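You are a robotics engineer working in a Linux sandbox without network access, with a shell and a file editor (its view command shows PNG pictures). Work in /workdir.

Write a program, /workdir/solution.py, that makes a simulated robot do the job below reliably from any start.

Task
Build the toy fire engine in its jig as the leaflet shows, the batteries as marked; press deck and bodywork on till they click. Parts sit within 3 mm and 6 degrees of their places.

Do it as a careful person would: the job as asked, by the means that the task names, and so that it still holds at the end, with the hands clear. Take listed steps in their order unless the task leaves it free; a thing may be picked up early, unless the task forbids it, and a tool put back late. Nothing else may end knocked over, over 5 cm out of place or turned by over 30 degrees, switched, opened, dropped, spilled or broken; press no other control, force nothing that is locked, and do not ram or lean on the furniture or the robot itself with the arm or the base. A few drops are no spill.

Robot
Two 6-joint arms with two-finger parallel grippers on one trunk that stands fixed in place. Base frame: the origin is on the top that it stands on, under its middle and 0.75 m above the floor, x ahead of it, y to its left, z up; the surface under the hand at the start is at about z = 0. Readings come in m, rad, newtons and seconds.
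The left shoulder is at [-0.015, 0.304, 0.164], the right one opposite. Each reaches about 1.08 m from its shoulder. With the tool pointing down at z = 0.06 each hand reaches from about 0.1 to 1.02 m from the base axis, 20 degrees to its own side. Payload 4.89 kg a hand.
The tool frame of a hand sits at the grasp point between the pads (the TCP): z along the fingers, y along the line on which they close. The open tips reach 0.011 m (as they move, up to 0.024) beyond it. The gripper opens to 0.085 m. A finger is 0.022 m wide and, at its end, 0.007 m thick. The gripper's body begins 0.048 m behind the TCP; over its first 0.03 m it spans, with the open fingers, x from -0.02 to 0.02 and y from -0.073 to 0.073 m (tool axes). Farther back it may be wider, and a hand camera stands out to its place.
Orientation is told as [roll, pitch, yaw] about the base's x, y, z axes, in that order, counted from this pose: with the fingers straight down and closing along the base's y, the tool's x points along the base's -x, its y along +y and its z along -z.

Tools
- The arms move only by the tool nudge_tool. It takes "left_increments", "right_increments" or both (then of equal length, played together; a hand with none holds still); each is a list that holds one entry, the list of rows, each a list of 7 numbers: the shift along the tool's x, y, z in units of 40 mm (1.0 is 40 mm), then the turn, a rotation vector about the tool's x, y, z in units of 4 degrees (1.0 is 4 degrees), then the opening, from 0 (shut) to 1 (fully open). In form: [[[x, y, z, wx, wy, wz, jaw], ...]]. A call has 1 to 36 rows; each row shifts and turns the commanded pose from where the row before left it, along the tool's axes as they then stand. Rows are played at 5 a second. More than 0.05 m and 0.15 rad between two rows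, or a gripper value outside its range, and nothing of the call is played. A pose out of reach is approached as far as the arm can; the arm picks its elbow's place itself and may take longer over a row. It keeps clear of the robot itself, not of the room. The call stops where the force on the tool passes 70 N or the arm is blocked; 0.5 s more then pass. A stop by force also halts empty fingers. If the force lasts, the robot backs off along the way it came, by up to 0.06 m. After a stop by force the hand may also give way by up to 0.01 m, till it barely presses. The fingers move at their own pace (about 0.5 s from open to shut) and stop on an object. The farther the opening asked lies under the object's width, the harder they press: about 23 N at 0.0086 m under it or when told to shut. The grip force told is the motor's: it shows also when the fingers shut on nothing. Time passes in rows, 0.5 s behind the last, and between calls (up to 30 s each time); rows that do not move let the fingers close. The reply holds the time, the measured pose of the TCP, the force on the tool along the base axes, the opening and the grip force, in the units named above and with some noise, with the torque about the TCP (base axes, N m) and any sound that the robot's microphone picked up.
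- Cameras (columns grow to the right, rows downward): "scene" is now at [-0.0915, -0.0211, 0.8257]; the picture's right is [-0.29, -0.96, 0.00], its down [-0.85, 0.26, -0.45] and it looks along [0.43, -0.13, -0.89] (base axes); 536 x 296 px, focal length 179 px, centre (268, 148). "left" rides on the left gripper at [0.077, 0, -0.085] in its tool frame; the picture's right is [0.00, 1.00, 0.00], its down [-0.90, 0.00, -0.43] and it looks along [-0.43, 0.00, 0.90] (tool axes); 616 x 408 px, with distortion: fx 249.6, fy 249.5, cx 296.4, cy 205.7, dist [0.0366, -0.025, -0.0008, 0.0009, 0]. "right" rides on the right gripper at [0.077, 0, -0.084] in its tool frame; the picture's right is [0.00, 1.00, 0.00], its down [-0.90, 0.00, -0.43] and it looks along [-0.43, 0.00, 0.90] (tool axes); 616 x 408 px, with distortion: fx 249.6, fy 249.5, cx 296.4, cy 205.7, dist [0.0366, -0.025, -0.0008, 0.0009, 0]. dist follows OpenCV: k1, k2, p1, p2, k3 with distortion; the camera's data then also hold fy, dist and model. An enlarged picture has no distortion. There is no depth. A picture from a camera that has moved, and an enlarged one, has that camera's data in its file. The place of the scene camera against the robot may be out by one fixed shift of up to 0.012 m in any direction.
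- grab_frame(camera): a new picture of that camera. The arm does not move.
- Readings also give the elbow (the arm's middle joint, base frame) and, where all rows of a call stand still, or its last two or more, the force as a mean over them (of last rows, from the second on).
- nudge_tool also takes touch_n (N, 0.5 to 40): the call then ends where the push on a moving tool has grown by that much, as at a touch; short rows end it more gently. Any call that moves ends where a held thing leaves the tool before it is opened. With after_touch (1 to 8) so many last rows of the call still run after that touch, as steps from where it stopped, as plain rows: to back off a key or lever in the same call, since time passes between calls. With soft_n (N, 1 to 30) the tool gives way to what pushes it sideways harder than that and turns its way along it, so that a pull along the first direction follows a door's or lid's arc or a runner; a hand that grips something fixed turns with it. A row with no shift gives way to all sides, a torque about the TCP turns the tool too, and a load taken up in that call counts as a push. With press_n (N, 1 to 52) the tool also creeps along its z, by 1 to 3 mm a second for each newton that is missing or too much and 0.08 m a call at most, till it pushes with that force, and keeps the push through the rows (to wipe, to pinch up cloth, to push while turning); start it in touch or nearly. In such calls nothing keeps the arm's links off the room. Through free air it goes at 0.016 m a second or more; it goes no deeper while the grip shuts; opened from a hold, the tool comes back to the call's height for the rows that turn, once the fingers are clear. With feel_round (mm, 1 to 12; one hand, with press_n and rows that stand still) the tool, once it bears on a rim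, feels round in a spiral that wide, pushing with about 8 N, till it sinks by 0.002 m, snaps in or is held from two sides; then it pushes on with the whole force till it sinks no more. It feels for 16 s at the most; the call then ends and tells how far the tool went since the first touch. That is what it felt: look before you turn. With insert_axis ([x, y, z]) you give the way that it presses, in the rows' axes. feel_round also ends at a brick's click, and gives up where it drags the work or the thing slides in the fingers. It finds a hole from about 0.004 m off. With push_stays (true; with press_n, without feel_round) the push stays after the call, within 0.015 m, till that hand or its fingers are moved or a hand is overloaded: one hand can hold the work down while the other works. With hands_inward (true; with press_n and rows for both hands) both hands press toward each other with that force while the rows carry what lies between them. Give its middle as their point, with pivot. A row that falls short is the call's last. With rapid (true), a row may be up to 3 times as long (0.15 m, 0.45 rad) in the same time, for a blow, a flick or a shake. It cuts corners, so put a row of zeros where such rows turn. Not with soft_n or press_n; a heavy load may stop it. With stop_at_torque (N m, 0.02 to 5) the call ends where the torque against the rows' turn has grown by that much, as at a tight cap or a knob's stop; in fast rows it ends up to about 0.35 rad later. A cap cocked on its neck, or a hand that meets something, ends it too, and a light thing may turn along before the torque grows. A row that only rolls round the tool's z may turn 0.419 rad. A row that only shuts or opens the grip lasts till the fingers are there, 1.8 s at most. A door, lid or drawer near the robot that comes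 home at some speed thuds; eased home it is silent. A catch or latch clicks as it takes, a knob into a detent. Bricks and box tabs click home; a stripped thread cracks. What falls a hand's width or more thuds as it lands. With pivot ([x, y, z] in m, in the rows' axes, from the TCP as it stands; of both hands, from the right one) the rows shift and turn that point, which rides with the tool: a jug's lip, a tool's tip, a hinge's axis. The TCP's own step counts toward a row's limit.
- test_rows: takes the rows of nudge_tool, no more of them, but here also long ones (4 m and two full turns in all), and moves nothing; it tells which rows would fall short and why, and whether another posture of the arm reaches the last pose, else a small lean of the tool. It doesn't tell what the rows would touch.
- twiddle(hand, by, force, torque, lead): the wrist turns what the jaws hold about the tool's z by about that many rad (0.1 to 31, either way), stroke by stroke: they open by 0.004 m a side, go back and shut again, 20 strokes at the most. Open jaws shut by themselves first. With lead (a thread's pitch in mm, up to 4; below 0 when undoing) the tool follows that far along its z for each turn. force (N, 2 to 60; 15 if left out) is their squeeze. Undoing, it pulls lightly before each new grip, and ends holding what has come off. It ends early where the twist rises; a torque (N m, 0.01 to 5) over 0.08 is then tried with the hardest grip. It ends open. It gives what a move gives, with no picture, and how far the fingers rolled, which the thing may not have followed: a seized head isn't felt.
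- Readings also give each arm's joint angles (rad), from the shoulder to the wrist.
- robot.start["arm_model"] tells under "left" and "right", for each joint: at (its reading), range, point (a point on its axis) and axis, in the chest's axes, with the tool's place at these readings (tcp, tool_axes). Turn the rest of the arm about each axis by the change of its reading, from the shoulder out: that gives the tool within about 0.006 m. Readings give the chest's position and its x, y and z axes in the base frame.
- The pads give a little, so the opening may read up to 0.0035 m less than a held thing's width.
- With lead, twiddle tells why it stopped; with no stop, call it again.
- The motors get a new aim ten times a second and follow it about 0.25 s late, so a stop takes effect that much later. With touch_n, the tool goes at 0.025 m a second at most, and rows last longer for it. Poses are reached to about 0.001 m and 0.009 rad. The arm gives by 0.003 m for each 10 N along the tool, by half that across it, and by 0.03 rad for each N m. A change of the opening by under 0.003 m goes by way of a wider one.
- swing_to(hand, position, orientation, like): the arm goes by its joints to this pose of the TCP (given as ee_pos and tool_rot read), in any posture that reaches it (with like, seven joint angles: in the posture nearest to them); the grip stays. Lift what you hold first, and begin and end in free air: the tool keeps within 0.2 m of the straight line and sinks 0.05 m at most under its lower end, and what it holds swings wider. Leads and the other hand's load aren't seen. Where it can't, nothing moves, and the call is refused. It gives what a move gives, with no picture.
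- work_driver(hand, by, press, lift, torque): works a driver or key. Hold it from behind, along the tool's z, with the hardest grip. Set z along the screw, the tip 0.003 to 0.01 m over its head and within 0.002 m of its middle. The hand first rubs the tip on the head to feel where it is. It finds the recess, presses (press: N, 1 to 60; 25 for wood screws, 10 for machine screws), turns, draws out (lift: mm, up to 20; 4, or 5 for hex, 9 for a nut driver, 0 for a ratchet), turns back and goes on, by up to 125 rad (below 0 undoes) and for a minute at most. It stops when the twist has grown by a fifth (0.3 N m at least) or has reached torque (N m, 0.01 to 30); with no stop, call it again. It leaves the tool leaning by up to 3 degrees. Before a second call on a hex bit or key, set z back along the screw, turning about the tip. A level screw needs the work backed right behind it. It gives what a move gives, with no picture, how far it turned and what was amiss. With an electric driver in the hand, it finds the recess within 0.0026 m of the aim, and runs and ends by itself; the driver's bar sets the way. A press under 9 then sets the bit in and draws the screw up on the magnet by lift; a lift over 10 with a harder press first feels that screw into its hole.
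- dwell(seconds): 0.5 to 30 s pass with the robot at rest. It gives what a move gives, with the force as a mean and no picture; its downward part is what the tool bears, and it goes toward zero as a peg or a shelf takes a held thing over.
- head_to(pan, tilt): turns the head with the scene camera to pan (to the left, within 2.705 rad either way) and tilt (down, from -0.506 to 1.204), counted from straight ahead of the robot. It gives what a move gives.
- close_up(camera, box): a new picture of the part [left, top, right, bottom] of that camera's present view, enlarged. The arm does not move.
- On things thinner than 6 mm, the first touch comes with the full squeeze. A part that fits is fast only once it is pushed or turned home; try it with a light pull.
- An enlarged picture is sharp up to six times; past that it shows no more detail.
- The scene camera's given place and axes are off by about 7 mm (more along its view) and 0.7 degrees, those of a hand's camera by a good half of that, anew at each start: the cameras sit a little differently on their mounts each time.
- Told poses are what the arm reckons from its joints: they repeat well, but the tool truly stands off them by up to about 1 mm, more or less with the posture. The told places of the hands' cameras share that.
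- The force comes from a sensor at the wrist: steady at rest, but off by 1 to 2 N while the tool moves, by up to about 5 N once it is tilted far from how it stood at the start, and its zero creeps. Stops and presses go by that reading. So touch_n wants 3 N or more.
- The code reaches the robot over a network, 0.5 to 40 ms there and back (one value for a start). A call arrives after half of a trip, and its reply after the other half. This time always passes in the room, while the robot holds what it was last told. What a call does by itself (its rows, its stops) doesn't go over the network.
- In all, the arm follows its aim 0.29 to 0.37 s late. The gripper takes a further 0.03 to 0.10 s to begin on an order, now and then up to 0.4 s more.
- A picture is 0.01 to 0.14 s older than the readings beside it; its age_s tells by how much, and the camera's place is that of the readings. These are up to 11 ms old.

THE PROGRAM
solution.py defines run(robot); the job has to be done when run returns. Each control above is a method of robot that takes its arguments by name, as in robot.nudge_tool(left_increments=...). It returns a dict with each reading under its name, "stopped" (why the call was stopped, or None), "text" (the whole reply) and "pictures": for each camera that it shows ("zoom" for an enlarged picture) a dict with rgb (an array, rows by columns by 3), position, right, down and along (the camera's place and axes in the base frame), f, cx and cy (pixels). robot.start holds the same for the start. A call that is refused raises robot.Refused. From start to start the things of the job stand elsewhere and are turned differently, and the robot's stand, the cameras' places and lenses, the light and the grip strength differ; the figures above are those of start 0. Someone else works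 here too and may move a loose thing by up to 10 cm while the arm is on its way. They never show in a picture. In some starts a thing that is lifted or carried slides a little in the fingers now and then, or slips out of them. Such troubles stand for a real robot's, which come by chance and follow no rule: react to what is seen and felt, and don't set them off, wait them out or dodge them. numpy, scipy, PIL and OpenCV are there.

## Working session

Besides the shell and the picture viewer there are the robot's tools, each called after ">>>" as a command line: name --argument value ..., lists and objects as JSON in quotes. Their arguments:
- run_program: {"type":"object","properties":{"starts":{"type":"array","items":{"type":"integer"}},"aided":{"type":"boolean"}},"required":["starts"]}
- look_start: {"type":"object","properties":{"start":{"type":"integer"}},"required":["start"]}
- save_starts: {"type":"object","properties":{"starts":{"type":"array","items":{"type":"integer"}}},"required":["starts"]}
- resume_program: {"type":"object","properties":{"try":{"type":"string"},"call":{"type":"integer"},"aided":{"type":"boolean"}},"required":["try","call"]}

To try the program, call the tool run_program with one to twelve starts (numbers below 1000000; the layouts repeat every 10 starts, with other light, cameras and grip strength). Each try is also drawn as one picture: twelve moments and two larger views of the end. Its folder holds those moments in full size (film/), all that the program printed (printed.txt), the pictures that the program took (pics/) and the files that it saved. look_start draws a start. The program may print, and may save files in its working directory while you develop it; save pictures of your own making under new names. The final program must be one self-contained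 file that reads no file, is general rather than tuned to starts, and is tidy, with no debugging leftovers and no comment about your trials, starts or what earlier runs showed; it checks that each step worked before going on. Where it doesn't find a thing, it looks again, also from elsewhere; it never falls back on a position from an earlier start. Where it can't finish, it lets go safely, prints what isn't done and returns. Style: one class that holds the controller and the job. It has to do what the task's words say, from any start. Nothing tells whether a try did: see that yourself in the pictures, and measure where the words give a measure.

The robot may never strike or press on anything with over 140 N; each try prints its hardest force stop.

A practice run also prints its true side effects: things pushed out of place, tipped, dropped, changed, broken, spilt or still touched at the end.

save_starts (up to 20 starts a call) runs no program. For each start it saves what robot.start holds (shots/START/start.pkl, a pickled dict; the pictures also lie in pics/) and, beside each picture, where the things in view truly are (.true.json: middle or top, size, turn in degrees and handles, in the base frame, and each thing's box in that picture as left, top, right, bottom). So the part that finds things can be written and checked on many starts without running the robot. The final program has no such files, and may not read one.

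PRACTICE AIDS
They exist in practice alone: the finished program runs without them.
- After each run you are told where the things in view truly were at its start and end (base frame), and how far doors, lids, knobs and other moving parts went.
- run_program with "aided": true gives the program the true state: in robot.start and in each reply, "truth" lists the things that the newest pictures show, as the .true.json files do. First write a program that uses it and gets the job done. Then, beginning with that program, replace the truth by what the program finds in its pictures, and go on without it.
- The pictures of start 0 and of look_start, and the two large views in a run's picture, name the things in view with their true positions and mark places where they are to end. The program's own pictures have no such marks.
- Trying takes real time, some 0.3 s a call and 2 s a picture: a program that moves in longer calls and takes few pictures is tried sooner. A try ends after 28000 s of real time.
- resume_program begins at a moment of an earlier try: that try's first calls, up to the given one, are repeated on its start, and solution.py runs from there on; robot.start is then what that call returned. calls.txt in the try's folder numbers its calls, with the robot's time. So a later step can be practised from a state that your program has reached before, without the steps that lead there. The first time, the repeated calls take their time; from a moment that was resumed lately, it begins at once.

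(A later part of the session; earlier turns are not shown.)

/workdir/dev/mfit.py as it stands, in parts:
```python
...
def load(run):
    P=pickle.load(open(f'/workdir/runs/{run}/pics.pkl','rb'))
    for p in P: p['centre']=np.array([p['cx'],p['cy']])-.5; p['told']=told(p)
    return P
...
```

```bash
cd /workdir && cat dev/mfit.py dev/xl.py dev/sheet.py dev/lay.py
```

```text
"""offline shape measurement"""
import sys,pickle; sys.path.insert(0,'/workdir/dev')
from sheet import sheet
exec(open('/workdir/src/a_geom.py').read())
MAT=(105,150,122)
CREAM,GREY,DARK,BLACK,RED,YELLOW,ORANGE,BLUE,WHITE,GREEN,STEEL=(240,232,175),(150,152,158),(85,83,84),(38,38,38),(195,38,38),(230,195,45),(225,115,45),(35,70,200),(222,222,216),(28,125,82),(150,150,150)
exec(open('/workdir/src/c_vision.py').read())
def told(p):
    M=np.eye(4); A=np.array([p['right'],p['down'],p['along']]).T
    u,_,v=np.linalg.svd(A); M[:3,:3]=u@v; M[:3,3]=p['position']; return M
def load(run):
    P=pickle.load(open(f'/workdir/runs/{run}/pics.pkl','rb'))
    for p in P: p['centre']=np.array([p['cx'],p['cy']])-.5; p['told']=told(p)
    return P
def P6(v): return pose(v[:3],v[3:6])
def sfit(x0,views,build,Mof,sig,ranges,nshape,verbose=True,prior=None):
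    """Mof(x,view)->(camera,place)"""
    x=np.array(x0,float); sig=np.array(sig,float); x0=x.copy() if prior is None else prior
    cor=lambda x:np.concatenate([s for c,g in build(x) for s in g])*MM
    for R in ranges:
        S=shape(*build(x)); eps=np.where(np.arange(len(x))<nshape,1e-2,1e-5); I=np.eye(len(x))
        Vs=[cor(x+eps[k]*I[k]) for k in range(nshape)]
        JJ,rr,ww,vi=[],[],[],[]
        for iv,p in enumerate(views):
            C,W=Mof(x,p); M=inv(C)@W; e=visible_edges(p,C,S,W)
            if not len(e['edge']): continue
            off,c=edge_offsets(p,e,R); J=[]; u=e['along'][:,None]; E=S['edges'][e['edge']]
            for k in range(len(x)):
                if k<nshape: Q=moved(M,Vs[k][E[:,0]]*(1-u)+Vs[k][E[:,1]]*u)
                else: C2,W2=Mof(x+eps[k]*I[k],p); Q=moved(inv(C2)@W2,e['points'])
                J.append(((project(p,Q)-e['pixels'])*e['across']).sum(1)/eps[k])
            JJ.append(np.array(J).T); rr.append(off); ww.append(e['weight']*c); vi+=[iv]*len(off)
        J,r,w=np.concatenate(JJ),np.concatenate(rr),np.concatenate(ww); dx=np.zeros(len(x))
        for it in range(6):
            k=w/(1+((r-J@dx)/(R*.5))**2)**2
            H=J.T@(J*k[:,None])+np.diag(1/sig**2); dx=np.linalg.solve(H,J.T@(k*r)-(x-x0)/sig**2)
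        x+=dx
    res=r-J@dx; vi=np.array(vi)
    if verbose: print('med|res|',[round(float(np.median(np.abs(res[(vi==i)&(w>0)]))),2) for i in np.unique(vi)])
    return x
def draw(p,S,C,W,gamma=.7,scale=1,others=()):
    im=(255*(p['rgb']/255.)**gamma).astype(np.uint8); im=cv2.resize(im,None,fx=scale,fy=scale,interpolation=cv2.INTER_CUBIC)
    e=visible_edges(p,C,S,W,others,3/scale)
    for a in np.round((e['pixels']+.5)*scale-.5).astype(int): im[a[1],a[0]]=(255,0,255)
    return im
def ortho(p,M,z,x0,x1,y0,y1,k,gamma=.7,tick=10,plane='z'):
    X,Y=np.meshgrid(x0+(np.arange(int((x1-x0)*k))+.5)/k,y1-(np.arange(int((y1-y0)*k))+.5)/k)
    Z=np.full_like(X,z); P=np.stack({'z':[X,Y,Z],'y':[X,Z,Y],'x':[Z,X,Y]}[plane],-1)
    q=project(p,moved(M,P*MM)).astype(np.float32)
    im=cv2.remap((255*(p['rgb']/255.)**gamma).astype(np.uint8),q[...,0],q[...,1],cv2.INTER_CUBIC)
    ov=im.copy()
    for x in range(int(np.ceil(x0/tick))*tick,int(x1),tick):
        cv2.line(ov,(int((x-x0)*k),0),(int((x-x0)*k),im.shape[0]),(0,0,255),1); cv2.putText(im,str(x),(int((x-x0)*k)+1,10),0,.35,(255,255,0))
    for y in range(int(np.ceil(y0/tick))*tick,int(y1),tick):
        cv2.line(ov,(0,int((y1-y)*k)),(im.shape[1],int((y1-y)*k)),(0,0,255),1); cv2.putText(im,str(y),(0,int((y1-y)*k)-1),0,.35,(255,255,0))
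    return cv2.addWeighted(im,.8,ov,.2,0)
"""exploration helpers"""
import numpy as np, cv2, pickle, time
from scipy.spatial.transform import Rotation as Rot
R0=np.diag([-1.,1,-1])
def Rz(a): return Rot.from_euler('z',a).as_matrix()
def Ry(a): return Rot.from_euler('y',a).as_matrix()
def Rx(a): return Rot.from_euler('x',a).as_matrix()
CAMP=np.array([0.077,0,-0.085]); TILT=np.arcsin(0.4315)
BASE={'left':np.array([0.06,0.42]),'right':np.array([0.06,-0.42])}
class X:
    def __init__(s,robot):
        s.r=robot; s.last=robot.start; s.jaw={h:s.last[h+'_grip_width']/0.085 for h in BASE}; s.pics=[]
        s.jaw={h:min(1,v) for h,v in s.jaw.items()}
    def pose(s,h):
        return np.array(s.last[h+'_ee_pos']), Rot.from_euler('xyz',s.last[h+'_tool_rot']).as_matrix()@R0
    def call(s,name,**k):
        t=time.time(); r=getattr(s.r,name)(**k); s.dt=time.time()-t
        if 'left_ee_pos' in r: s.last=r
        return r
    def rows(s,h,p,R,step=0.048,astep=0.14,jaw=None,yawdir=True):
        p0,Ra=s.pose(h); p=np.array(p,float)
        jaw=s.jaw[h] if jaw is None else jaw
        # split into yaw + rest
        D=R@Ra.T
        y0=np.arctan2(Ra[0,1]*-1,Ra[1,1]); y1=np.arctan2(-R[0,1],R[1,1])
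        dy=(y1-y0+np.pi)%(2*np.pi)-np.pi
        q=s.last[h+'_joint angles']; b=BASE[h]
        a0=np.arctan2(*(p0[:2]-b)[::-1]); a1=np.arctan2(*(p[:2]-b)[::-1]); da=(a1-a0+np.pi)%(2*np.pi)-np.pi
        r0=np.linalg.norm(p0[:2]-b); r1=np.linalg.norm(p[:2]-b)
        sg=1 if h=='left' else -1
        dq=da+sg*(np.arcsin(min(1,.134/r1))-np.arcsin(min(1,.134/r0)))
        q6=q[6]+(dy-dq)*sg
        if abs(q6)>3.0: dy-=sg*np.sign(q6)*2*np.pi
        rest=Rot.from_matrix((Rz(dy)@Ra).T@R).as_rotvec()
        L=np.linalg.norm(p-p0); polar=L>0.15
        if polar: L=np.hypot(np.hypot(r1-r0,max(r0,r1)*da),p[2]-p0[2])
        n=int(max(1,np.ceil(L/step),np.ceil((abs(dy)+np.linalg.norm(rest))/astep)))
        rows=[]; pp,Rp=p0,Ra
        for i in range(1,n+1):
            u=i/n
            pi=p0+(p-p0)*u
            if polar: a=a0+da*u; pi[:2]=b+(r0+(r1-r0)*u)*np.array([np.cos(a),np.sin(a)])
            Ri=Rz(dy*u)@Ra@Rot.from_rotvec(rest*u).as_matrix()
            rows.append([*(Rp.T@(pi-pp)/0.04),*(Rot.from_matrix(Rp.T@Ri).as_rotvec()/np.radians(4)),jaw]); pp,Rp=pi,Ri
        return [[float(v) for v in r] for r in rows]
    def move(s,h,p,R=None,jaw=None,step=0.048,astep=0.14,verbose=False,**k):
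        if R is None: R=s.pose(h)[1]
        if jaw is not None: s.jaw[h]=jaw
        rows=s.rows(h,p,R,step,astep)
        for i in range(0,len(rows),36):
            r=s.call('nudge_tool',**{h+'_increments':[rows[i:i+36]]},**k)
            if r['stopped']: break
        pe,Re=s.pose(h); e=np.linalg.norm(pe-p); ea=np.linalg.norm(Rot.from_matrix(Re.T@R).as_rotvec())
        if verbose or r['stopped'] or e>0.002 or ea>0.02:
            print('move',h,np.round(p,4),'err',np.round((pe-p)*1000,1),round(ea,4),'rows',len(rows),'t',r['t'],'dt %.1f'%s.dt,'F',r[h+'_force'],r['stopped'],s.extra(r))
        return r
    def extra(s,r):
        return ' | '.join(l for l in r['text'].split('\n') if not l.startswith(('t:','left_','right_','chest','head pan','left joints','right joints')))
    def grip(s,h,w,n=1):
        s.jaw[h]=float(np.clip(w/0.085,0,1))
        r=s.call('nudge_tool',**{h+'_increments':[[[0,0,0,0,0,0,s.jaw[h]]]*n]})
        print('grip',h,w,r[h+'_grip_width'],r[h+'_grasp_force'],r[h+'_force'],r['stopped'],s.extra(r)); return r
    def view(s,h,target,dist,yaw,lean=0.,off=0.):
        """camera looks at target along a direction `lean` from vertical; the target sits `off` rad above the image centre"""
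        R=Rz(yaw)@Ry(TILT-off-lean)@R0
        d=Rz(yaw)@np.array([np.sin(lean),0,-np.cos(lean)])
        c=np.array(target)-d*dist
        return s.move(h,c-R@CAMP,R)
    def frame(s,h,tag=''):
        r=s.call('grab_frame',camera=h); p=dict(r['pictures'][h]); p.update(tag=tag,hand=h,truth=r.get('truth'),tool=s.pose(h) if h!='scene' else None); s.pics.append(p); return p
    def zoom(s,h,box,tag=''):
        r=s.call('close_up',camera=h,box=[float(v) for v in box]); p=dict(r['pictures']['zoom']); p.update(tag=tag,hand=h,truth=r.get('truth'),tool=s.pose(h) if h!='scene' else None); s.pics.append(p); return p
    def zoom_at(s,h,P,z,tag='',frm=None):
        p,R=s.pose(h); c=R.T@(np.array(P)-p)-CAMP
        ax=np.array([[0,1,0],[-np.cos(TILT),0,-np.sin(TILT)],[-np.sin(TILT),0,np.cos(TILT)]]); c=ax@c
        u=296.4+249.6*c[0]/c[2]; v=205.7+249.6*c[1]/c[2]; w=308/z; hh=204/z
        u=np.clip(u,w,616-w); v=np.clip(v,hh,408-hh)
        return s.zoom(h,[u-w,v-hh,u+w,v+hh],tag)
    def save(s,name='pics.pkl'): pickle.dump(s.pics,open(name,'wb'))
import sys,pickle,cv2,numpy as np
def sheet(ims,cols,name='dev/v.png',gamma=1.0,scale=1.0):
    H=max(i.shape[0] for i in ims);W=max(i.shape[1] for i in ims)
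    rows=(len(ims)+cols-1)//cols; out=np.zeros((rows*H,cols*W,3),np.uint8)
    for k,i in enumerate(ims): out[k//cols*H:k//cols*H+i.shape[0],k%cols*W:k%cols*W+i.shape[1]]=i
    out=(255*(out/255.)**gamma).astype(np.uint8)
    if scale!=1: out=cv2.resize(out,None,fx=scale,fy=scale,interpolation=cv2.INTER_AREA if scale<1 else cv2.INTER_CUBIC)
    cv2.imwrite(name,out[:,:,::-1])
if __name__=='__main__':
    P=pickle.load(open(sys.argv[1]+'/pics.pkl','rb')); idx=eval('['+sys.argv[2]+']')
    sheet([P[i]['rgb'] for i in idx],int(sys.argv[3]),gamma=float(sys.argv[4]) if len(sys.argv)>4 else 1,scale=float(sys.argv[5]) if len(sys.argv)>5 else 1)
import json,pickle,glob,numpy as np,cv2
ims=[]
for s in range(10):
    d=pickle.load(open(f'shots/{s}/start.pkl','rb'))
    t=json.load(open(f'shots/{s}/pics/000_scene.true.json'))['things']
    print('start',s,d['left_ee_pos'],d['right_ee_pos'],d['head pan, tilt'],d['chest position'],[ (k,v['rgb'].shape,v['f'],v.get('dist')) for k,v in d['pictures'].items()])
    for x in t: print('   ',x['name'],x['centre'],x['yaw'],x['tilt'],x['size'], {k:v for k,v in x.items() if k not in ('name','centre','yaw','tilt','size','box','foot_top_z')})
    ims.append(d['pictures'])
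def sheet(k,name,cols=2):
    L=[cv2.resize(p[k]['rgb'],(804,444) if k=='scene' else (616,408),interpolation=cv2.INTER_CUBIC) for p in ims]
    rows=[np.hstack(L[i:i+cols]) for i in range(0,10,cols)]
    cv2.imwrite(name,np.vstack(rows)[:,:,::-1])
sheet('scene','dev/scenes.png');sheet('right','dev/rights.png');sheet('left','dev/lefts.png')
```

```bash
cd /workdir && cat dev/t2.py dev/t4.py && python3 dev/lay.py | cut -c1-220 | head -150
```

```text
import sys; sys.path.insert(0,'dev')
from mfit import *
P=load('005_start3')
D=dict(L=158,W=52,H=7,bl=130,bw=24,bh=21,g1=-12,g2=68,gl=6,gy0=28.6,gy1=37,gh=28,e0=130.6,e1=139,ew=20,eh=28,k0=-131,k1=-124,ky0=-17,ky1=-7,kh=27,bx=148,by=42,c=1.5,c2=1,gb=3,gd=3,eb=1.5,br=6,hr=5,hh=4.5)
names=list(D); s0=list(D.values())
def build(x):
    globals().update(zip(names,x))
    S=[block(-L,L,-W,W,0,H,c),block(-bl,bl,-bw,bw,H,bh,c2),block(k0,k1,ky0,ky1,bh,kh,(0,eb,eb,eb),gd)]
    S+=mirrored(block(e0,e1,-ew,ew,H,eh,(gb,0,eb,eb),gd),x=True)
    for g in(g1,g2): S+=mirrored(block(g-gl,g+gl,gy0,gy1,H,gh,(eb,eb,gb,0),gd),y=True)
    B=[s for a in(-1,1) for b in(-1,1) for s in (lathe(a*bx,b*by,[(br,H),(br,H+1)]),lathe(a*bx,b*by,[(hr,H),(hr,H+hh)],sides=6))]
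    return [(CREAM,S),(STEEL,B)]
n=len(names)
for i in range(15): P[i]['g']=i//3
for i in range(52,57): P[i]['g']=i-47
def Mof(x,p):
    x=x[n:]; c=x[3:9] if p['hand']=='right' else x[9:15]; v=x[15+6*p['g']:21+6*p['g']]
    return p['told']@P6(c)@P6(v),flat(x[0],x[1],0,x[2])
V=[P[i] for i in (0,3,6,9,12,52,53,54,55,56)]
x0=np.array(s0+[.276,.021,-1.57]+[.002,-.005,-.005,.007,0.002,0, .003,0,.0,-.003,0,0.002]+[0]*60,float)
cs=[.02,.02,.05]+([.01]*3+[.02]*3)*2
x=sfit(x0,V,build,Mof,[1e-3]*n+cs+([.0003]*3+[.001]*3)*10,(12,10,8,6,5),n)
sg=np.array([.5]*n); sg[0]=1e-3; sg[[names.index(k) for k in ("c2","gb","gd","eb")]]=1e-3
x=sfit(x,V,build,Mof,list(sg)+cs+([.0005]*3+[.002]*3)*10,(6,5,4,3,3),n)
V+= [P[i] for i in (1,2,4,5,7,8,10,11,13,14)]
x=sfit(x,V,build,Mof,list(sg)+cs+([.002]*3+[.005]*3)*10,(10,8,6,5,4,3,3),n)
from scipy.optimize import least_squares
G=[P[i] for i in (1,4,7,10,13,52,53,54,55,56)]
Ms=[inv(Mof(x,p)[1])@Mof(x,p)[0] for p in G]
def res(y):
    r=[]
    for p,M in zip(G,Ms):
        c=y[3:9] if p['hand']=='right' else y[9:15]
        A=p['told']@P6(c); B=flat(y[0],y[1],0,y[2])@M; E=A@inv(B); j=np.array([y[0],y[1],0])
        r+=[*(moved(E,j)-j)*1000,*(turn_of(E)*200)]
    return np.array(r)
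y=least_squares(res,x[n:n+15]).x
print(np.round(y*1000,2)); print(np.round(res(y).reshape(-1,6),2))
print(dict(zip(names,np.round(x[:n],2).tolist())))
pickle.dump(y,open('dev/cal5.pkl','wb'))
S=shape(*build(x))
import sys; sys.path.insert(0,'dev')
from mfit import *
P=load('005_start3'); y5=pickle.load(open('dev/cal5.pkl','rb'))
cam=lambda p:p['told']@P6(y5[3:9] if p['hand']=='right' else y5[9:15])
def run(name,idx,groups,W0,D,build_,fixed=(),show=None,gamma=.6):
    names=list(D); n=len(names)
    def build(x):
        globals().update(zip(names,x)); return build_()
    V=[P[i] for i in idx]
    for p,g in zip(V,groups): p['g']=g
    def Mof(x,p):
        x=x[n:]; return cam(p)@P6(x[3+6*p['g']:9+6*p['g']]),flat(x[0],x[1],0,x[2])
    G=max(groups)+1
    x0=np.array(list(D.values())+[W0[0],W0[1],np.radians(W0[2])]+[0]*6*G,float)
    vs=([.0004]*3+[.001]*3)*G; sg=[1e-3 if k in fixed else 1. for k in names]
    x=sfit(x0,V,build,Mof,[1e-3]*n+[.003,.003,.02]+vs,(14,10,8),n,False)
    x=sfit(x,V,build,Mof,sg+[.003,.003,.02]+vs,(12,10,8,6,5,4,3,3),n,prior=x0)
    print(name,dict(zip(names,np.round(x[:n],2).tolist())),np.round((x-x0)[n:n+3]*[1000,1000,57.3],2))
    S=shape(*build(x))
    return [draw(P[i],S,*Mof(x,P[i]),gamma) for i in (show or idx)]
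def chassis():
    S=[block(-123,L,-25,25,0,fl),block(-L,-123,-6,25,0,fl),block(-L,-123,-25,-18,0,fl)]+mirrored(block(-L,L,rw,W,0,rh),y=True)
    for a in(a0,a1,a2):
        S+=mirrored(block(a-fo,a+fo,f0,f1,fl,fb),y=True)
        S+=mirrored(block(a-fo,a-fi,f0,f1,fl,fh,(.5,2.5,1.5,1.5),fd),y=True)+mirrored(block(a+fi,a+fo,f0,f1,fl,fh,(2.5,.5,1.5,1.5),fd),y=True)
    S+=[peg(p0,py,fl,30,pr),peg(p1,0,fl,30,pr)]
    for s in(1,-1):
        S+=mirrored(block(bx-bs,bx+bs,by+s*bi,by+s*bo,fl,bh),y=True)
        S+=mirrored(block(bx+s*ei,bx+s*eo,by-ew,by+ew,fl,eh),y=True)
    S+=[block(g0-3,g0,-10,10,fl,gh),block(g1,g1+3,-10,10,fl,gh)]
    S+=mirrored(block(-28,-5,gw,gw+3,fl,gh),y=True)+mirrored(block(32,48,gw,gw+3,fl,gh),y=True)+mirrored(block(53,86,gn,gn+3,fl,gh),y=True)
    K=[]
    for s in(1,-1):
        K+=[block(bx+s*15-4.5,bx+s*15+4.5,s*by-1,s*by+1,fl,fl+.1),block(bx-s*15-4.5,bx-s*15+4.5,s*by-1,s*by+1,fl,fl+.1),block(bx+s*15-1,bx+s*15+1,s*by-4.5,s*by+4.5,fl,fl+.1)]
    return [(DARK,S),(WHITE,K)]
out=[]
which=sys.argv[1:]
if 'c' in which: out+=run('chassis',[62,63,64,65,66,67,68,69,74,75,76,77],[0]*4+[1]*4+[2]*4,(.262,.386,-82.3),dict(L=130,W=28,fl=3,rw=25,rh=8,a0=-114,a1=-42,a2=100,fo=7,fi=2,f0=19,f1=25,fb=9,fh=21,fd=3,p0=-122,py=14,p1=119,pr=3,bx=-78,bs=25,by=14,bi=7.6,bo=10,bh=9,ei=25.6,eo=27.6,ew=8,eh=15,g0=-28,g1=87,gh=10,gw=13.5,gn=10.5),chassis,('L',),[63,65,67,69,75,77])
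def deck():
    S=[block(x0,x1,-W,W,0,h),block(c0,c1,-cw,cw,h,ch,1.5),peg(t0,0,h,th,3.),peg(t1,0,h,th,3.)]+mirrored(peg(rx,ry,h,35,2.5),y=True)+mirrored(peg(sx,sy,ch,sh,2.5),y=True)
    return [(GREY,S),(BLACK,[lathe(hx,hy,[(3.2,h),(3.2,h+.1)])])]
if 'd' in which: out+=run('deck',[37,38,39,40,41,42],[0]*3+[1]*3,(.223,-.346,-106),dict(x0=-133,x1=133,W=28,h=18,c0=74,c1=130,cw=26,ch=24,t0=-53,t1=47,th=26,rx=-114,ry=14.5,sx=92,sy=11,sh=30,hx=-125,hy=14),deck,('x0',),[38,39,40,41,42,37],1)
def tank(): return [(RED,[block(-L,L,-W,W,0,h,c),peg(p0,0,h,ph,2.5),peg(p1,0,h,ph,2.5)]),(WHITE,[block(r0,r1,-rw,rw,h,rh)])]
if 't' in which: out+=run('tank',[27,28,29,30],[0,1,2,3],(.428,-.225,-79),dict(L=71,W=28,h=44,c=1,p0=-59,p1=-42,ph=51,r0=56,r1=62,rw=12,rh=58),tank,('c',),[27,28,30],1)
def cab(): return [(RED,[block(x0,x1,-W,W,0,h,c)]+mirrored(peg(px,py,h,ph,2.5),y=True))]
if 'b' in which: out+=run('cab',[33,34,35,36],[0,1,2,3],(.479,-.456,-49),dict(x0=-31,x1=30,W=28,h=52,c=1.5,px=12,py=13,ph=58.5),cab,('c',),[33,34,35],1)
def turn(): return [(YELLOW,[lathe(0,0,[(r,0),(r,h-.8),(r-.8,h)],sides=32),peg(p0,0,h,ph,2.5),peg(p1,0,h,ph,2.5),block(b0,b1,-bw,bw,h,bh,.8)])]
if 'u' in which: out+=run('turntable',[15,16,17],[0,1,2],(.192,-.033,-40),dict(r=19,h=12,p0=-7,p1=8,ph=19,b0=-19,b1=-15.5,bw=9,bh=24),turn,(),None,1)
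def ladder(): return [(WHITE,[block(-L,x1,-W,W,0,h)]+mirrored(block(x1,L,wi,W,0,rh),y=True)+[block(r0+k*dr-rr,r0+k*dr+rr,-wi,wi,z0,z1) for k in range(10)]),(DARK,[lathe(a,0,[(hr,h),(hr,h+.1)]) for a in (h0,h1)])]
if 'l' in which: out+=run('ladder',[21,22,23,24,25,26],[0,0,1,1,2,2],(.42,-.1,-169),dict(L=82,x1=-51,W=13,h=12,wi=10,rh=12,r0=-38,dr=12.5,rr=1.5,z0=3,z1=6,hr=3,h0=-74,h1=-59),ladder,(),[22,24,25],1)
def bar(): return [(BLUE,[rounded(-W,W,-L,L,0,h0,1),rounded(-W,W,-L,L,h0,h,c)]),(WHITE,[block(-ww,ww,-wl,wl,h0,wh)])]
if 'g' in which: out+=run('bar',[18,19,20],[0,1,2],(.29,-.167,-95),dict(W=7,L=22,h0=8,h=15,c=2,ww=7.2,wl=4,wh=15.3),bar,(),None,1)
def reel(): return [(ORANGE,[lathe(0,0,[(r,0),(r,t)],sides=32),lathe(0,0,[(r,h-t),(r,h)],sides=32)]),((190,185,165),[lathe(0,0,[(ri,t),(ri,h-t)])]),(BLACK,[lathe(0,0,[(hr,h),(hr,h+.1)])])]
if 'r' in which: out+=run('reel',[31,32],[0,1],(.521,-.338,0),dict(r=13,t=2.5,h=20,ri=12.5,hr=3.2),reel,(),None,1)
def gear(): return [(BLACK,[block(x0,xs,-W,W,0,h,1),block(xs,x1,-w2,w2,0,h2,1)])]
if 'x' in which: out+=run('gear',[43,44,45],[0,1,2],(.376,.102,-89),dict(x0=-57,xs=20,x1=57,W=13,w2=10,h=21,h2=21),gear,('x0',),None,.6)
def seat(): return [((60,56,56),[rounded(-L,L,-W,W,0,h0,1),rounded(-L,L,-W,W,h0,h,2),rounded(-L,bx,-W,W,h-2,H,2)])]
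if 's' in which: out+=run('seat',[57,58,59],[0,1,2],(.085,.026,-8),dict(L=11,W=20,h0=9,h=15,bx=-4,H=33),seat,(),None,.6)
def axle(): return [(BLACK,mirrored(lathe(0,21.7,[(R-c,w0),(R,w0+c),(R,w1-c),(R-c,w1)],'y',32),y=True)),(WHITE,[lathe(0,21.7,[(sr,-sl),(sr,sl)],'y')]+mirrored(lathe(0,21.7,[(hr,w1),(hr,w1+.3)],'y'),y=True)),(STEEL,[lathe(0,21.7,[(ar,-w0),(ar,w0)],'y',18)])]
if 'a' in which: out+=run('axle',[60,61],[0,1],(.061,.125,77),dict(R=21.7,c=1,w0=29,w1=42,sr=5,sl=10,hr=13,ar=1.7),axle,(),None,.6)
def batt():
    G=[lathe(s*by,z,[(r,x0),(r,xs)],'x') for s in(1,-1)]; Wh=[q for s in (1,-1) for q in (lathe(s*by,z,[(r,xs),(r,x1)],'x'),lathe(s*by,z,[(2.7,x1),(2.7,x2)],'x'))]
    R=[block(r0,r1,-rw,rw,0,rh,1)]
    for s in (1,-1): R+=mirrored(block(-gl,gl,by+s*gi,by+s*go,rh,gh,.7),y=True)
    return [(GREEN,G),(WHITE,Wh),(CREAM,R)]
if 'p' in which: out+=run('batt',[46,47,48],[0,1,2],(.4665,.181,8),dict(by=23,z=12,r=7,x0=-25,xs=10,x1=24,x2=25,r0=-20,r1=20,rw=37,rh=5,gl=18,gi=7.5,go=11,gh=8),batt,('x0',),None,1)
if 'p' in which:
    out+=[ortho(P[78],inv(cam(P[78]))@flat(.37,.30,0,-np.pi/2),5,-125,125,-80,80,2.4,1,20),P[79]['rgb']]
    F=load('006_start3')
    for i in (0,3):
        p=F[i]; Tl=np.eye(4); Tl[:3,3],Tl[:3,:3]=p['tool']; M=inv(cam(p))@Tl
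        out.append(ortho(p,M,p['w']*500,-30,30,-45,30,5.4,.45,10,'y') if i==0 else ortho(p,M,11,-50,50,-40,30,5.8,.45,10,'x'))
sheet(out,4,scale=.75 if 'p' not in which else .8)
start 0 [0.4745, -0.0087, 0.266] [0.429, -0.4889, 0.351] [-0.298, 1.108] [0.0002, 0.0, 0.1639] [('scene', (296, 536, 3), 178.6, None), ('right', (408, 616, 3), 249.6, array([ 0.0366, -0.025 , -0.0008,  0.0009,  0.    ]))
    chassis [0.155, 0.008, 0.015] 69.0 0 [0.26, 0.056, 0.03] {}
    wheel axle [0.243, 0.228, 0.022] -3.0 0 [0.043, 0.086, 0.043] {}
    wheel axle [0.35, 0.201, 0.022] -94.0 0 [0.043, 0.086, 0.043] {}
    wheel axle [0.387, -0.299, 0.022] 50.0 0 [0.043, 0.086, 0.043] {}
    drive gearbox [0.09, -0.241, 0.011] -31.0 0 [0.114, 0.026, 0.021] {}
    penlight battery [0.448, -0.112, 0.012] 1.0 9 [0.05, 0.014, 0.014] {}
    penlight battery [0.449, -0.159, 0.012] 1.0 9 [0.05, 0.014, 0.014] {}
    bench seat [0.425, -0.447, 0.017] 2.0 0 [0.022, 0.04, 0.033] {}
    hose reel [0.467, -0.288, 0.01] -73.0 0 [0.026, 0.026, 0.02] {}
    hose reel [0.283, -0.052, 0.01] 94.0 0 [0.026, 0.026, 0.02] {}
    deck [0.154, -0.565, 0.018] -4.0 0 [0.266, 0.056, 0.035] {}
    cab [0.395, -0.755, 0.029] 7.0 0 [0.062, 0.056, 0.058] {}
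    light bar [0.515, -0.542, 0.008] -149.0 0 [0.014, 0.044, 0.015] {}
    tank body [0.366, -0.592, 0.029] 88.0 0 [0.142, 0.056, 0.058] {}
    turntable [0.456, -0.381, 0.012] -90.0 0 [0.038, 0.038, 0.024] {}
    ladder [0.45, -0.59, 0.006] -98.0 0 [0.164, 0.026, 0.012] {}
start 1 [0.3887, -0.0194, 0.3478] [0.4846, -0.5764, 0.3138] [-0.445, 1.115] [-0.0, -0.0001, 0.164] [('scene', (296, 536, 3), 232.2, None), ('right', (408, 616, 3), 249.6, array([ 0.0366, -0.025 , -0.0008,  0.0009,  0.   
    chassis [0.243, 0.03, 0.015] -92.0 0 [0.26, 0.056, 0.03] {}
    wheel axle [0.407, 0.214, 0.022] 132.0 0 [0.043, 0.086, 0.043] {}
    wheel axle [0.065, -0.119, 0.022] 117.0 0 [0.043, 0.086, 0.043] {}
    wheel axle [0.164, -0.221, 0.022] -177.0 0 [0.043, 0.086, 0.043] {}
    drive gearbox [0.365, -0.238, 0.011] -97.0 0 [0.114, 0.026, 0.021] {}
    penlight battery [0.439, -0.085, 0.012] 2.0 9 [0.05, 0.014, 0.014] {}
    penlight battery [0.441, -0.131, 0.012] 2.0 9 [0.05, 0.014, 0.014] {}
    bench seat [0.164, -0.115, 0.017] -45.0 0 [0.022, 0.04, 0.033] {}
    hose reel [0.321, -0.098, 0.01] -9.0 0 [0.026, 0.026, 0.02] {}
    hose reel [0.342, -0.382, 0.01] 64.0 0 [0.026, 0.026, 0.02] {}
    deck [0.171, -0.688, 0.018] -48.0 0 [0.266, 0.056, 0.035] {}
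    cab [0.353, -0.702, 0.029] 52.0 0 [0.062, 0.056, 0.058] {}
    light bar [0.104, -0.288, 0.008] 31.0 0 [0.014, 0.044, 0.015] {}
    tank body [0.365, -0.492, 0.029] 92.0 0 [0.142, 0.056, 0.058] {}
    turntable [0.404, -0.345, 0.012] 131.0 0 [0.038, 0.038, 0.024] {}
    ladder [0.48, -0.621, 0.006] -68.0 0 [0.164, 0.026, 0.012] {}
start 2 [0.5609, -0.006, 0.3095] [0.2063, -0.9228, 0.3064] [-0.595, 1.138] [-0.0001, 0.0, 0.1638] [('scene', (296, 536, 3), 207.0, None), ('right', (408, 616, 3), 249.6, array([ 0.0366, -0.025 , -0.0008,  0.0009,  0.    
    chassis [0.112, -0.178, 0.015] 42.0 0 [0.26, 0.056, 0.03] {}
    wheel axle [0.372, -0.437, 0.022] -143.0 0 [0.043, 0.086, 0.043] {}
    wheel axle [0.153, -0.598, 0.022] 172.0 0 [0.043, 0.086, 0.043] {}
    wheel axle [0.486, -0.217, 0.022] -164.0 0 [0.043, 0.086, 0.043] {}
    drive gearbox [0.419, -0.566, 0.011] 105.0 0 [0.114, 0.026, 0.021] {}
    penlight battery [0.468, -0.415, 0.012] -8.0 9 [0.05, 0.014, 0.014] {}
    penlight battery [0.462, -0.461, 0.012] -8.0 9 [0.05, 0.014, 0.014] {}
    hose reel [0.454, -0.314, 0.01] -12.0 0 [0.026, 0.026, 0.02] {}
    hose reel [0.487, -0.838, 0.01] 109.0 0 [0.026, 0.026, 0.02] {}
    deck [0.107, -0.958, 0.018] 85.0 0 [0.266, 0.056, 0.035] {}
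    cab [0.352, -0.983, 0.029] -103.0 0 [0.062, 0.056, 0.058] {}
    light bar [0.489, -0.621, 0.008] 113.0 0 [0.014, 0.044, 0.015] {}
    tank body [0.274, -0.823, 0.029] -123.0 0 [0.142, 0.056, 0.058] {}
    turntable [0.353, -0.685, 0.012] 16.0 0 [0.038, 0.038, 0.024] {}
    ladder [0.414, -0.833, 0.006] -97.0 0 [0.164, 0.026, 0.012] {}
    carton of shafts [0.655, 0.06, 0.045] -93.0 0 [0.17, 0.13, 0.09] {}
start 3 [0.4942, 0.2663, 0.3106] [0.5252, -0.1971, 0.3086] [0.093, 1.14] [-0.0001, -0.0, 0.164] [('scene', (296, 536, 3), 218.6, None), ('right', (408, 616, 3), 249.6, array([ 0.0366, -0.025 , -0.0008,  0.0009,  0.    ])
    chassis [0.262, 0.386, 0.015] -82.0 0 [0.26, 0.056, 0.03] {}
    wheel axle [0.509, 0.48, 0.022] 18.0 125 [0.043, 0.086, 0.043] {}
    wheel axle [0.041, 0.25, 0.022] -146.0 0 [0.043, 0.086, 0.043] {}
    wheel axle [0.061, 0.125, 0.022] 77.0 0 [0.043, 0.086, 0.043] {}
    drive gearbox [0.376, 0.102, 0.011] -89.0 0 [0.114, 0.026, 0.021] {}
    penlight battery [0.463, 0.204, 0.012] 8.0 9 [0.05, 0.014, 0.014] {}
    penlight battery [0.47, 0.158, 0.012] 8.0 9 [0.05, 0.014, 0.014] {}
    bench seat [0.085, 0.026, 0.017] -8.0 0 [0.022, 0.04, 0.033] {}
    hose reel [0.555, 0.275, 0.01] 172.0 0 [0.026, 0.026, 0.02] {}
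    hose reel [0.521, -0.338, 0.01] 98.0 0 [0.026, 0.026, 0.02] {}
    deck [0.223, -0.346, 0.018] -106.0 0 [0.266, 0.056, 0.035] {}
    cab [0.479, -0.456, 0.029] -49.0 0 [0.062, 0.056, 0.058] {}
    light bar [0.29, -0.167, 0.008] -95.0 0 [0.014, 0.044, 0.015] {}
    tank body [0.428, -0.225, 0.029] -79.0 0 [0.142, 0.056, 0.058] {}
    turntable [0.192, -0.033, 0.012] -40.0 0 [0.038, 0.038, 0.024] {}
    ladder [0.42, -0.1, 0.006] -169.0 0 [0.164, 0.026, 0.012] {}
start 4 [0.5608, -0.0223, 0.3068] [0.473, -0.5294, 0.3092] [-0.37, 1.114] [0.0002, -0.0, 0.1639] [('scene', (296, 536, 3), 241.1, None), ('right', (408, 616, 3), 249.6, array([ 0.0366, -0.025 , -0.0008,  0.0009,  0.    ]
    chassis [0.179, 0.112, 0.015] 78.0 0 [0.26, 0.056, 0.03] {}
    wheel axle [0.259, 0.176, 0.022] -12.0 167 [0.043, 0.086, 0.043] {}
    wheel axle [0.453, 0.227, 0.022] -55.0 0 [0.043, 0.086, 0.043] {}
    wheel axle [0.374, -0.092, 0.022] 177.0 0 [0.043, 0.086, 0.043] {}
    drive gearbox [0.16, -0.119, 0.011] 85.0 0 [0.114, 0.026, 0.021] {}
    penlight battery [0.46, -0.107, 0.012] -6.0 9 [0.05, 0.014, 0.014] {}
    penlight battery [0.455, -0.153, 0.012] -6.0 9 [0.05, 0.014, 0.014] {}
    bench seat [0.468, -0.616, 0.017] 167.0 0 [0.022, 0.04, 0.033] {}
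    hose reel [0.21, -0.262, 0.01] -176.0 0 [0.026, 0.026, 0.02] {}
    hose reel [0.46, 0.018, 0.01] 165.0 0 [0.026, 0.026, 0.02] {}
    deck [0.354, -0.63, 0.018] -84.0 0 [0.266, 0.056, 0.035] {}
    cab [0.413, -0.356, 0.029] 37.0 0 [0.062, 0.056, 0.058] {}
    light bar [0.384, -0.273, 0.008] -99.0 0 [0.014, 0.044, 0.015] {}
    tank body [0.086, -0.622, 0.029] 111.0 0 [0.142, 0.056, 0.058] {}
    turntable [0.446, -0.713, 0.012] -110.0 0 [0.038, 0.038, 0.024] {}
    ladder [0.488, -0.383, 0.006] -90.0 0 [0.164, 0.026, 0.012] {}
start 5 [0.4284, 0.4436, 0.319] [0.3836, 0.0597, 0.3117] [0.321, 1.114] [0.0001, 0.0001, 0.1638] [('scene', (296, 536, 3), 187.3, None), ('right', (408, 616, 3), 249.6, array([ 0.0366, -0.025 , -0.0008,  0.0009,  0.    ]
    chassis [0.21, 0.343, 0.015] 70.0 0 [0.26, 0.056, 0.03] {}
    wheel axle [0.343, 0.608, 0.024] -149.0 12 [0.043, 0.086, 0.043] {}
    wheel axle [0.461, 0.58, 0.022] -89.0 17 [0.043, 0.086, 0.043] {}
    wheel axle [0.404, 0.414, 0.024] 6.0 12 [0.043, 0.086, 0.043] {}
    drive gearbox [0.349, 0.257, 0.011] 109.0 0 [0.114, 0.026, 0.021] {}
    penlight battery [0.433, 0.257, 0.012] -5.0 9 [0.05, 0.014, 0.014] {}
    penlight battery [0.429, 0.211, 0.012] -5.0 9 [0.05, 0.014, 0.014] {}
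    bench seat [0.381, 0.087, 0.017] 38.0 0 [0.022, 0.04, 0.033] {}
    hose reel [0.434, 0.013, 0.01] -74.0 0 [0.026, 0.026, 0.02] {}
    hose reel [0.202, -0.033, 0.01] -51.0 0 [0.026, 0.026, 0.02] {}
    deck [0.129, -0.143, 0.018] -93.0 0 [0.266, 0.056, 0.035] {}
    cab [0.293, -0.369, 0.029] -83.0 0 [0.062, 0.056, 0.058] {}
    light bar [0.188, 0.176, 0.008] 83.0 0 [0.014, 0.044, 0.015] {}
    tank body [0.289, -0.166, 0.029] -118.0 0 [0.142, 0.056, 0.058] {}
    turntable [0.51, -0.176, 0.012] 180.0 0 [0.038, 0.038, 0.024] {}
    ladder [0.41, -0.137, 0.006] -72.0 0 [0.164, 0.026, 0.012] {}
start 6 [0.4721, -0.0472, 0.2658] [0.5293, -0.594, 0.3179] [-0.712, 1.011] [-0.0, 0.0001, 0.1639] [('scene', (296, 536, 3), 217.8, None), ('right', (408, 616, 3), 249.6, array([ 0.0366, -0.025 , -0.0008,  0.0009,  0.    
    chassis [0.164, -0.119, 0.015] 68.0 0 [0.26, 0.056, 0.03] {}
    wheel axle [0.488, 0.113, 0.022] 67.0 0 [0.043, 0.086, 0.043] {}
    wheel axle [0.22, 0.107, 0.022] 79.0 0 [0.043, 0.086, 0.043] {}
    wheel axle [0.461, -0.002, 0.022] 170.0 0 [0.043, 0.086, 0.043] {}
    drive gearbox [0.355, -0.168, 0.011] -82.0 0 [0.114, 0.026, 0.021] {}
    penlight battery [0.467, -0.139, 0.012] -3.0 9 [0.05, 0.014, 0.014] {}
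    penlight battery [0.465, -0.185, 0.012] -3.0 9 [0.05, 0.014, 0.014] {}
    bench seat [0.459, -0.37, 0.017] -60.0 0 [0.022, 0.04, 0.033] {}
    hose reel [0.4, -0.331, 0.01] -103.0 0 [0.026, 0.026, 0.02] {}
    hose reel [0.342, -0.305, 0.01] -19.0 0 [0.026, 0.026, 0.02] {}
    deck [0.251, -0.614, 0.018] 86.0 0 [0.266, 0.056, 0.035] {}
    cab [0.148, -0.607, 0.029] 67.0 0 [0.062, 0.056, 0.058] {}
    light bar [0.48, -0.46, 0.008] -131.0 0 [0.014, 0.044, 0.015] {}
    tank body [0.381, -0.585, 0.029] 47.0 0 [0.142, 0.056, 0.058] {}
    turntable [0.408, -0.459, 0.012] 139.0 0 [0.038, 0.038, 0.024] {}
    battery rest [0.466, -0.162, 0.004] -93.0 0 [0.074, 0.04, 0.008] {}
start 7 [0.5604, -0.0092, 0.3172] [0.4218, -0.4376, 0.3205] [-0.833, 1.025] [0.0, 0.0001, 0.164] [('scene', (296, 536, 3), 195.9, None), ('right', (408, 616, 3), 249.6, array([ 0.0366, -0.025 , -0.0008,  0.0009,  0.    ]
    chassis [0.136, -0.215, 0.015] -11.0 0 [0.26, 0.056, 0.03] {}
    wheel axle [0.201, -0.012, 0.022] 58.0 0 [0.043, 0.086, 0.043] {}
    wheel axle [0.438, -0.011, 0.022] -118.0 0 [0.043, 0.086, 0.043] {}
    wheel axle [0.349, -0.255, 0.024] -5.0 12 [0.043, 0.086, 0.043] {}
    drive gearbox [0.478, -0.157, 0.011] 119.0 0 [0.114, 0.026, 0.021] {}
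    penlight battery [0.43, -0.41, 0.012] 24.0 9 [0.05, 0.014, 0.014] {}
    penlight battery [0.448, -0.452, 0.012] 24.0 9 [0.05, 0.014, 0.014] {}
    bench seat [0.204, -0.525, 0.017] -10.0 0 [0.022, 0.04, 0.033] {}
    hose reel [0.518, -0.729, 0.01] 25.0 0 [0.026, 0.026, 0.02] {}
    hose reel [0.208, -0.703, 0.01] 167.0 0 [0.026, 0.026, 0.02] {}
    cab [0.395, -0.604, 0.029] -176.0 0 [0.062, 0.056, 0.058] {}
    light bar [0.414, -0.331, 0.008] -78.0 0 [0.014, 0.044, 0.015] {}
    tank body [0.359, -0.746, 0.029] -61.0 0 [0.142, 0.056, 0.058] {}
    turntable [0.46, -0.747, 0.012] 69.0 0 [0.038, 0.038, 0.024] {}
    ladder [0.277, -0.912, 0.006] -22.0 0 [0.164, 0.026, 0.012] {}
    carton of wheels [0.64, -0.06, 0.075] -89.0 0 [0.21, 0.16, 0.15] {}
start 8 [0.4745, -0.0214, 0.2642] [0.6536, -0.2819, 0.2637] [-0.41, 1.075] [0.0001, 0.0001, 0.1639] [('scene', (296, 536, 3), 232.8, None), ('right', (408, 616, 3), 249.6, array([ 0.0366, -0.025 , -0.0008,  0.0009,  0.  
    chassis [0.165, 0.004, 0.015] 82.0 0 [0.26, 0.056, 0.03] {}
    wheel axle [0.232, 0.224, 0.022] -89.0 0 [0.043, 0.086, 0.043] {}
    wheel axle [0.313, -0.027, 0.024] 160.0 4 [0.043, 0.086, 0.043] {}
    wheel axle [0.491, 0.124, 0.022] -141.0 0 [0.043, 0.086, 0.043] {}
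    drive gearbox [0.368, -0.178, 0.011] -76.0 0 [0.114, 0.026, 0.021] {}
    penlight battery [0.47, -0.147, 0.012] 12.0 9 [0.05, 0.014, 0.014] {}
    penlight battery [0.48, -0.192, 0.012] 12.0 9 [0.05, 0.014, 0.014] {}
    bench seat [0.196, -0.243, 0.017] 90.0 0 [0.022, 0.04, 0.033] {}
    hose reel [0.43, -0.33, 0.01] -117.0 0 [0.026, 0.026, 0.02] {}
    hose reel [0.404, -0.084, 0.01] -11.0 0 [0.026, 0.026, 0.02] {}
    deck [0.147, -0.622, 0.018] 134.0 0 [0.266, 0.056, 0.035] {}
    light bar [0.355, -0.293, 0.008] -44.0 0 [0.014, 0.044, 0.015] {}
    tank body [0.522, -0.508, 0.029] 2.0 0 [0.142, 0.056, 0.058] {}
```

View /workdir/start0/pics/000_scene.png

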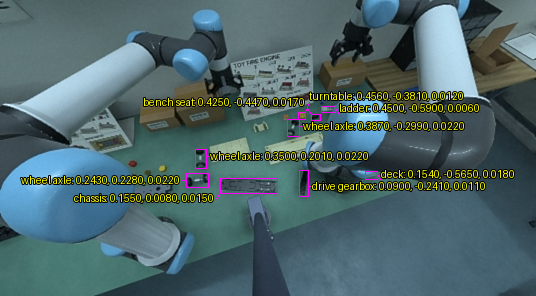

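```bash
cd /workdir && python3 - <<'E'
import pickle
for r in ('003','004','005','006'):
    try:
        P=pickle.load(open(f'runs/{r}_start3/pics.pkl','rb')); print(r,[(i,p['tag']) for i,p in enumerate(P)])
    except Exception as e: print(r,e)
E
python3 dev/sheet.py runs/005_start3 "0,3,16,19,22,28,31,34,38,44,47,58,60,63,67,78" 4 0.7 0.7; cat runs/006_start3/calls.txt | head -20; python3 -c "
import pickle;d=pickle.load(open('shots/3/start.pkl','rb'));print(d.keys());print(d['arm_model']);print(d['text'])"
```

```text
003 [Errno 2] No such file or directory: 'runs/003_start3/pics.pkl'
004 [(0, 'jig'), (1, 'jig'), (2, 'jig'), (3, 'jig'), (4, 'jig'), (5, 'jig'), (6, 'jig'), (7, 'jig'), (8, 'jig'), (9, 'jig'), (10, 'leaf'), (11, 'chassis'), (12, 'chassis'), (13, 'chassis'), (14, 'chassis'), (15, 'chassis')]
005 [(0, 'jig'), (1, 'jig'), (2, 'jig'), (3, 'jig'), (4, 'jig'), (5, 'jig'), (6, 'jig'), (7, 'jig'), (8, 'jig'), (9, 'jig'), (10, 'jig'), (11, 'jig'), (12, 'jig'), (13, 'jig'), (14, 'jig'), (15, 'turntable'), (16, 'turntable'), (17, 'turntable'), (18, 'light bar'), (19, 'light bar'), (20, 'light bar'), (21, 'ladder'), (22, 'ladder'), (23, 'ladder'), (24, 'ladder'), (25, 'ladder'), (26, 'ladder'), (27, 'tank body'), (28, 'tank body'), (29, 'tank body'), (30, 'tank body'), (31, 'hose reel'), (32, 'hose reel'), (33, 'cab'), (34, 'cab'), (35, 'cab'), (36, 'cab'), (37, 'deck'), (38, 'deck'), (39, 'deck'), (40, 'deck'), (41, 'deck'), (42, 'deck'), (43, 'drive gearbox'), (44, 'drive gearbox'), (45, 'drive gearbox'), (46, 'battery'), (47, 'battery'), (48, 'battery'), (49, 'leaf'), (50, 'leaf'), (51, 'leaf'), (52, 'jig'), (53, 'jig'), (54, 'jig'), (55, 'jig'), (56, 'jig'), (57, 'bench seat'), (58, 'bench seat'), (59, 'bench seat'), (60, 'wheel axle'), (61, 'wheel axle'), (62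, 'chassis'), (63, 'chassis'), (64, 'chassis'), (65, 'chassis'), (66, 'chassis'), (67, 'chassis'), (68, 'chassis'), (69, 'chassis'), (70, 'chassis'), (71, 'chassis'), (72, 'chassis'), (73, 'chassis'), (74, 'chassis'), (75, 'chassis'), (76, 'chassis'), (77, 'chassis'), (78, 'rack'), (79, 'rack'), (80, 'wheel axle')]
006 [(0, 'finger'), (1, 'finger'), (2, 'finger'), (3, 'finger'), (4, 'finger'), (5, 'finger')]
1 2.3 s nudge_tool
2 4.4 s nudge_tool
3 4.4 s test_rows
4 4.4 s test_rows
5 4.4 s test_rows
6 4.5 s test_rows
7 4.5 s test_rows
8 4.5 s test_rows
9 4.5 s test_rows
10 4.6 s test_rows
11 4.6 s test_rows
12 4.6 s test_rows
13 4.7 s test_rows
14 4.7 s test_rows
15 4.7 s test_rows
16 4.7 s test_rows
17 4.8 s test_rows
18 4.8 s test_rows
19 4.8 s test_rows
20 4.8 s test_rows
dict_keys(['stopped', 'text', 't', 'left_ee_pos', 'left_tool_rot', 'left_force', 'left_moment', 'left_grip_width', 'left_grasp_force', 'left_joint angles', 'left_elbow', 'right_ee_pos', 'right_tool_rot', 'right_force', 'right_moment', 'right_grip_width', 'right_grasp_force', 'right_joint angles', 'right_elbow', 'chest position', 'chest axes', 'head pan, tilt', 'pictures', 'arm_model'])
{'left': {'at': [0.04451, -0.11851, 0.0, 1.77465, 1.65649, 1.57045, 0.04503], 'range': [[-2.96706, 2.96706], [-1.65806, 1.95477], [0.0, 0.0], [0.03491, 2.86234], [-1.15192, 4.76475], [-2.96706, 2.96706], [-3.05433, 3.05433]], 'point': [[0.06, 0.42, 0.0], [0.0539, 0.2821, 0.0], [0.0539, 0.2821, 0.0], [0.0095, 0.4152, 0.4221], [0.3997, 0.3979, 0.3887], [0.394, 0.271, 0.3887], [0.494, 0.2665, 0.2887]], 'axis': [[0.0, 0.0, -1.0], [0.0445, 0.999, 0.0], [0.0, 0.0, 0.0], [0.0445, 0.999, 0.0], [-0.0445, -0.999, 0.0], [0.999, -0.0445, 0.0005], [-0.0005, 0.0004, 1.0]], 'slides': [False, False, False, False, False, False, False],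 'tcp': [0.494, 0.2664, 0.1467], 'tool_axes': [[-1.0, -0.0005, -0.0005], [-0.0005, 1.0, -0.0004], [0.0005, -0.0004, -1.0]]}, 'right': {'at': [0.18378, 0.0178, 0.0, 1.65091, 1.67028, 1.56992, 0.18431], 'range': [[-2.96706, 2.96706], [-1.65806, 1.95477], [0.0, 0.0], [0.03491, 2.86234], [-1.15192, 4.76475], [-2.96706, 2.96706], [-3.05433, 3.05433]], 'point': [[0.06, -0.42, 0.0], [0.0348, -0.2843, 0.0], [0.0348, -0.2843, 0.0], [0.0661, -0.4117, 0.425], [0.4497, -0.3404, 0.3867], [0.4265, -0.2156, 0.3867], [0.5249, -0.1972, 0.2869]], 'axis': [[0.0, 0.0, 1.0], [-0.1828, 0.9832, 0.0], [0.0, 0.0, 0.0], [-0.1828, 0.9832, 0.0], [0.1828, -0.9832, 0.0], [-0.9832, -0.1828, -0.0016], [0.0015, 0.0012, -1.0]], 'slides': [False, False, False, False, False, False, False], 'tcp': [0.5251, -0.197, 0.1448], 'tool_axes': [[-1.0, 0.0004, -0.0015], [0.0004, 1.0, 0.0012], [0.0015, 0.0012, -1.0]]}}
t: 0.0
left_ee_pos: [0.4942, 0.2663, 0.3106]
left_tool_rot: [0.0, 0.0, 0.0]
left_force: [0.0, 0.0, 0.0]
left_moment: [0.0, 0.0, 0.0]
left_grip_width: 0.0852
left_grasp_force: 0.1
left_joint angles: [0.045, -0.119, 0.0, 1.775, 1.656, 1.571, 0.045]
left_elbow: [0.0098, 0.4152, 0.5861]
right_ee_pos: [0.5252, -0.1971, 0.3086]
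right_tool_rot: [0.002, -0.002, 0.0]
right_force: [0.0, 0.0, 0.0]
right_moment: [0.0, 0.0, 0.0]
right_grip_width: 0.0852
right_grasp_force: 0.0
right_joint angles: [0.183, 0.017, 0.0, 1.651, 1.67, 1.569, 0.185]
right_elbow: [0.0659, -0.4121, 0.5889]
chest position: [-0.0001, -0.0, 0.164]
chest axes: [[1.0, -0.0002, 0.0], [0.0002, 1.0, 0.0], [0.0, 0.0, 1.0]]
head pan, tilt: [0.093, 1.14]
```

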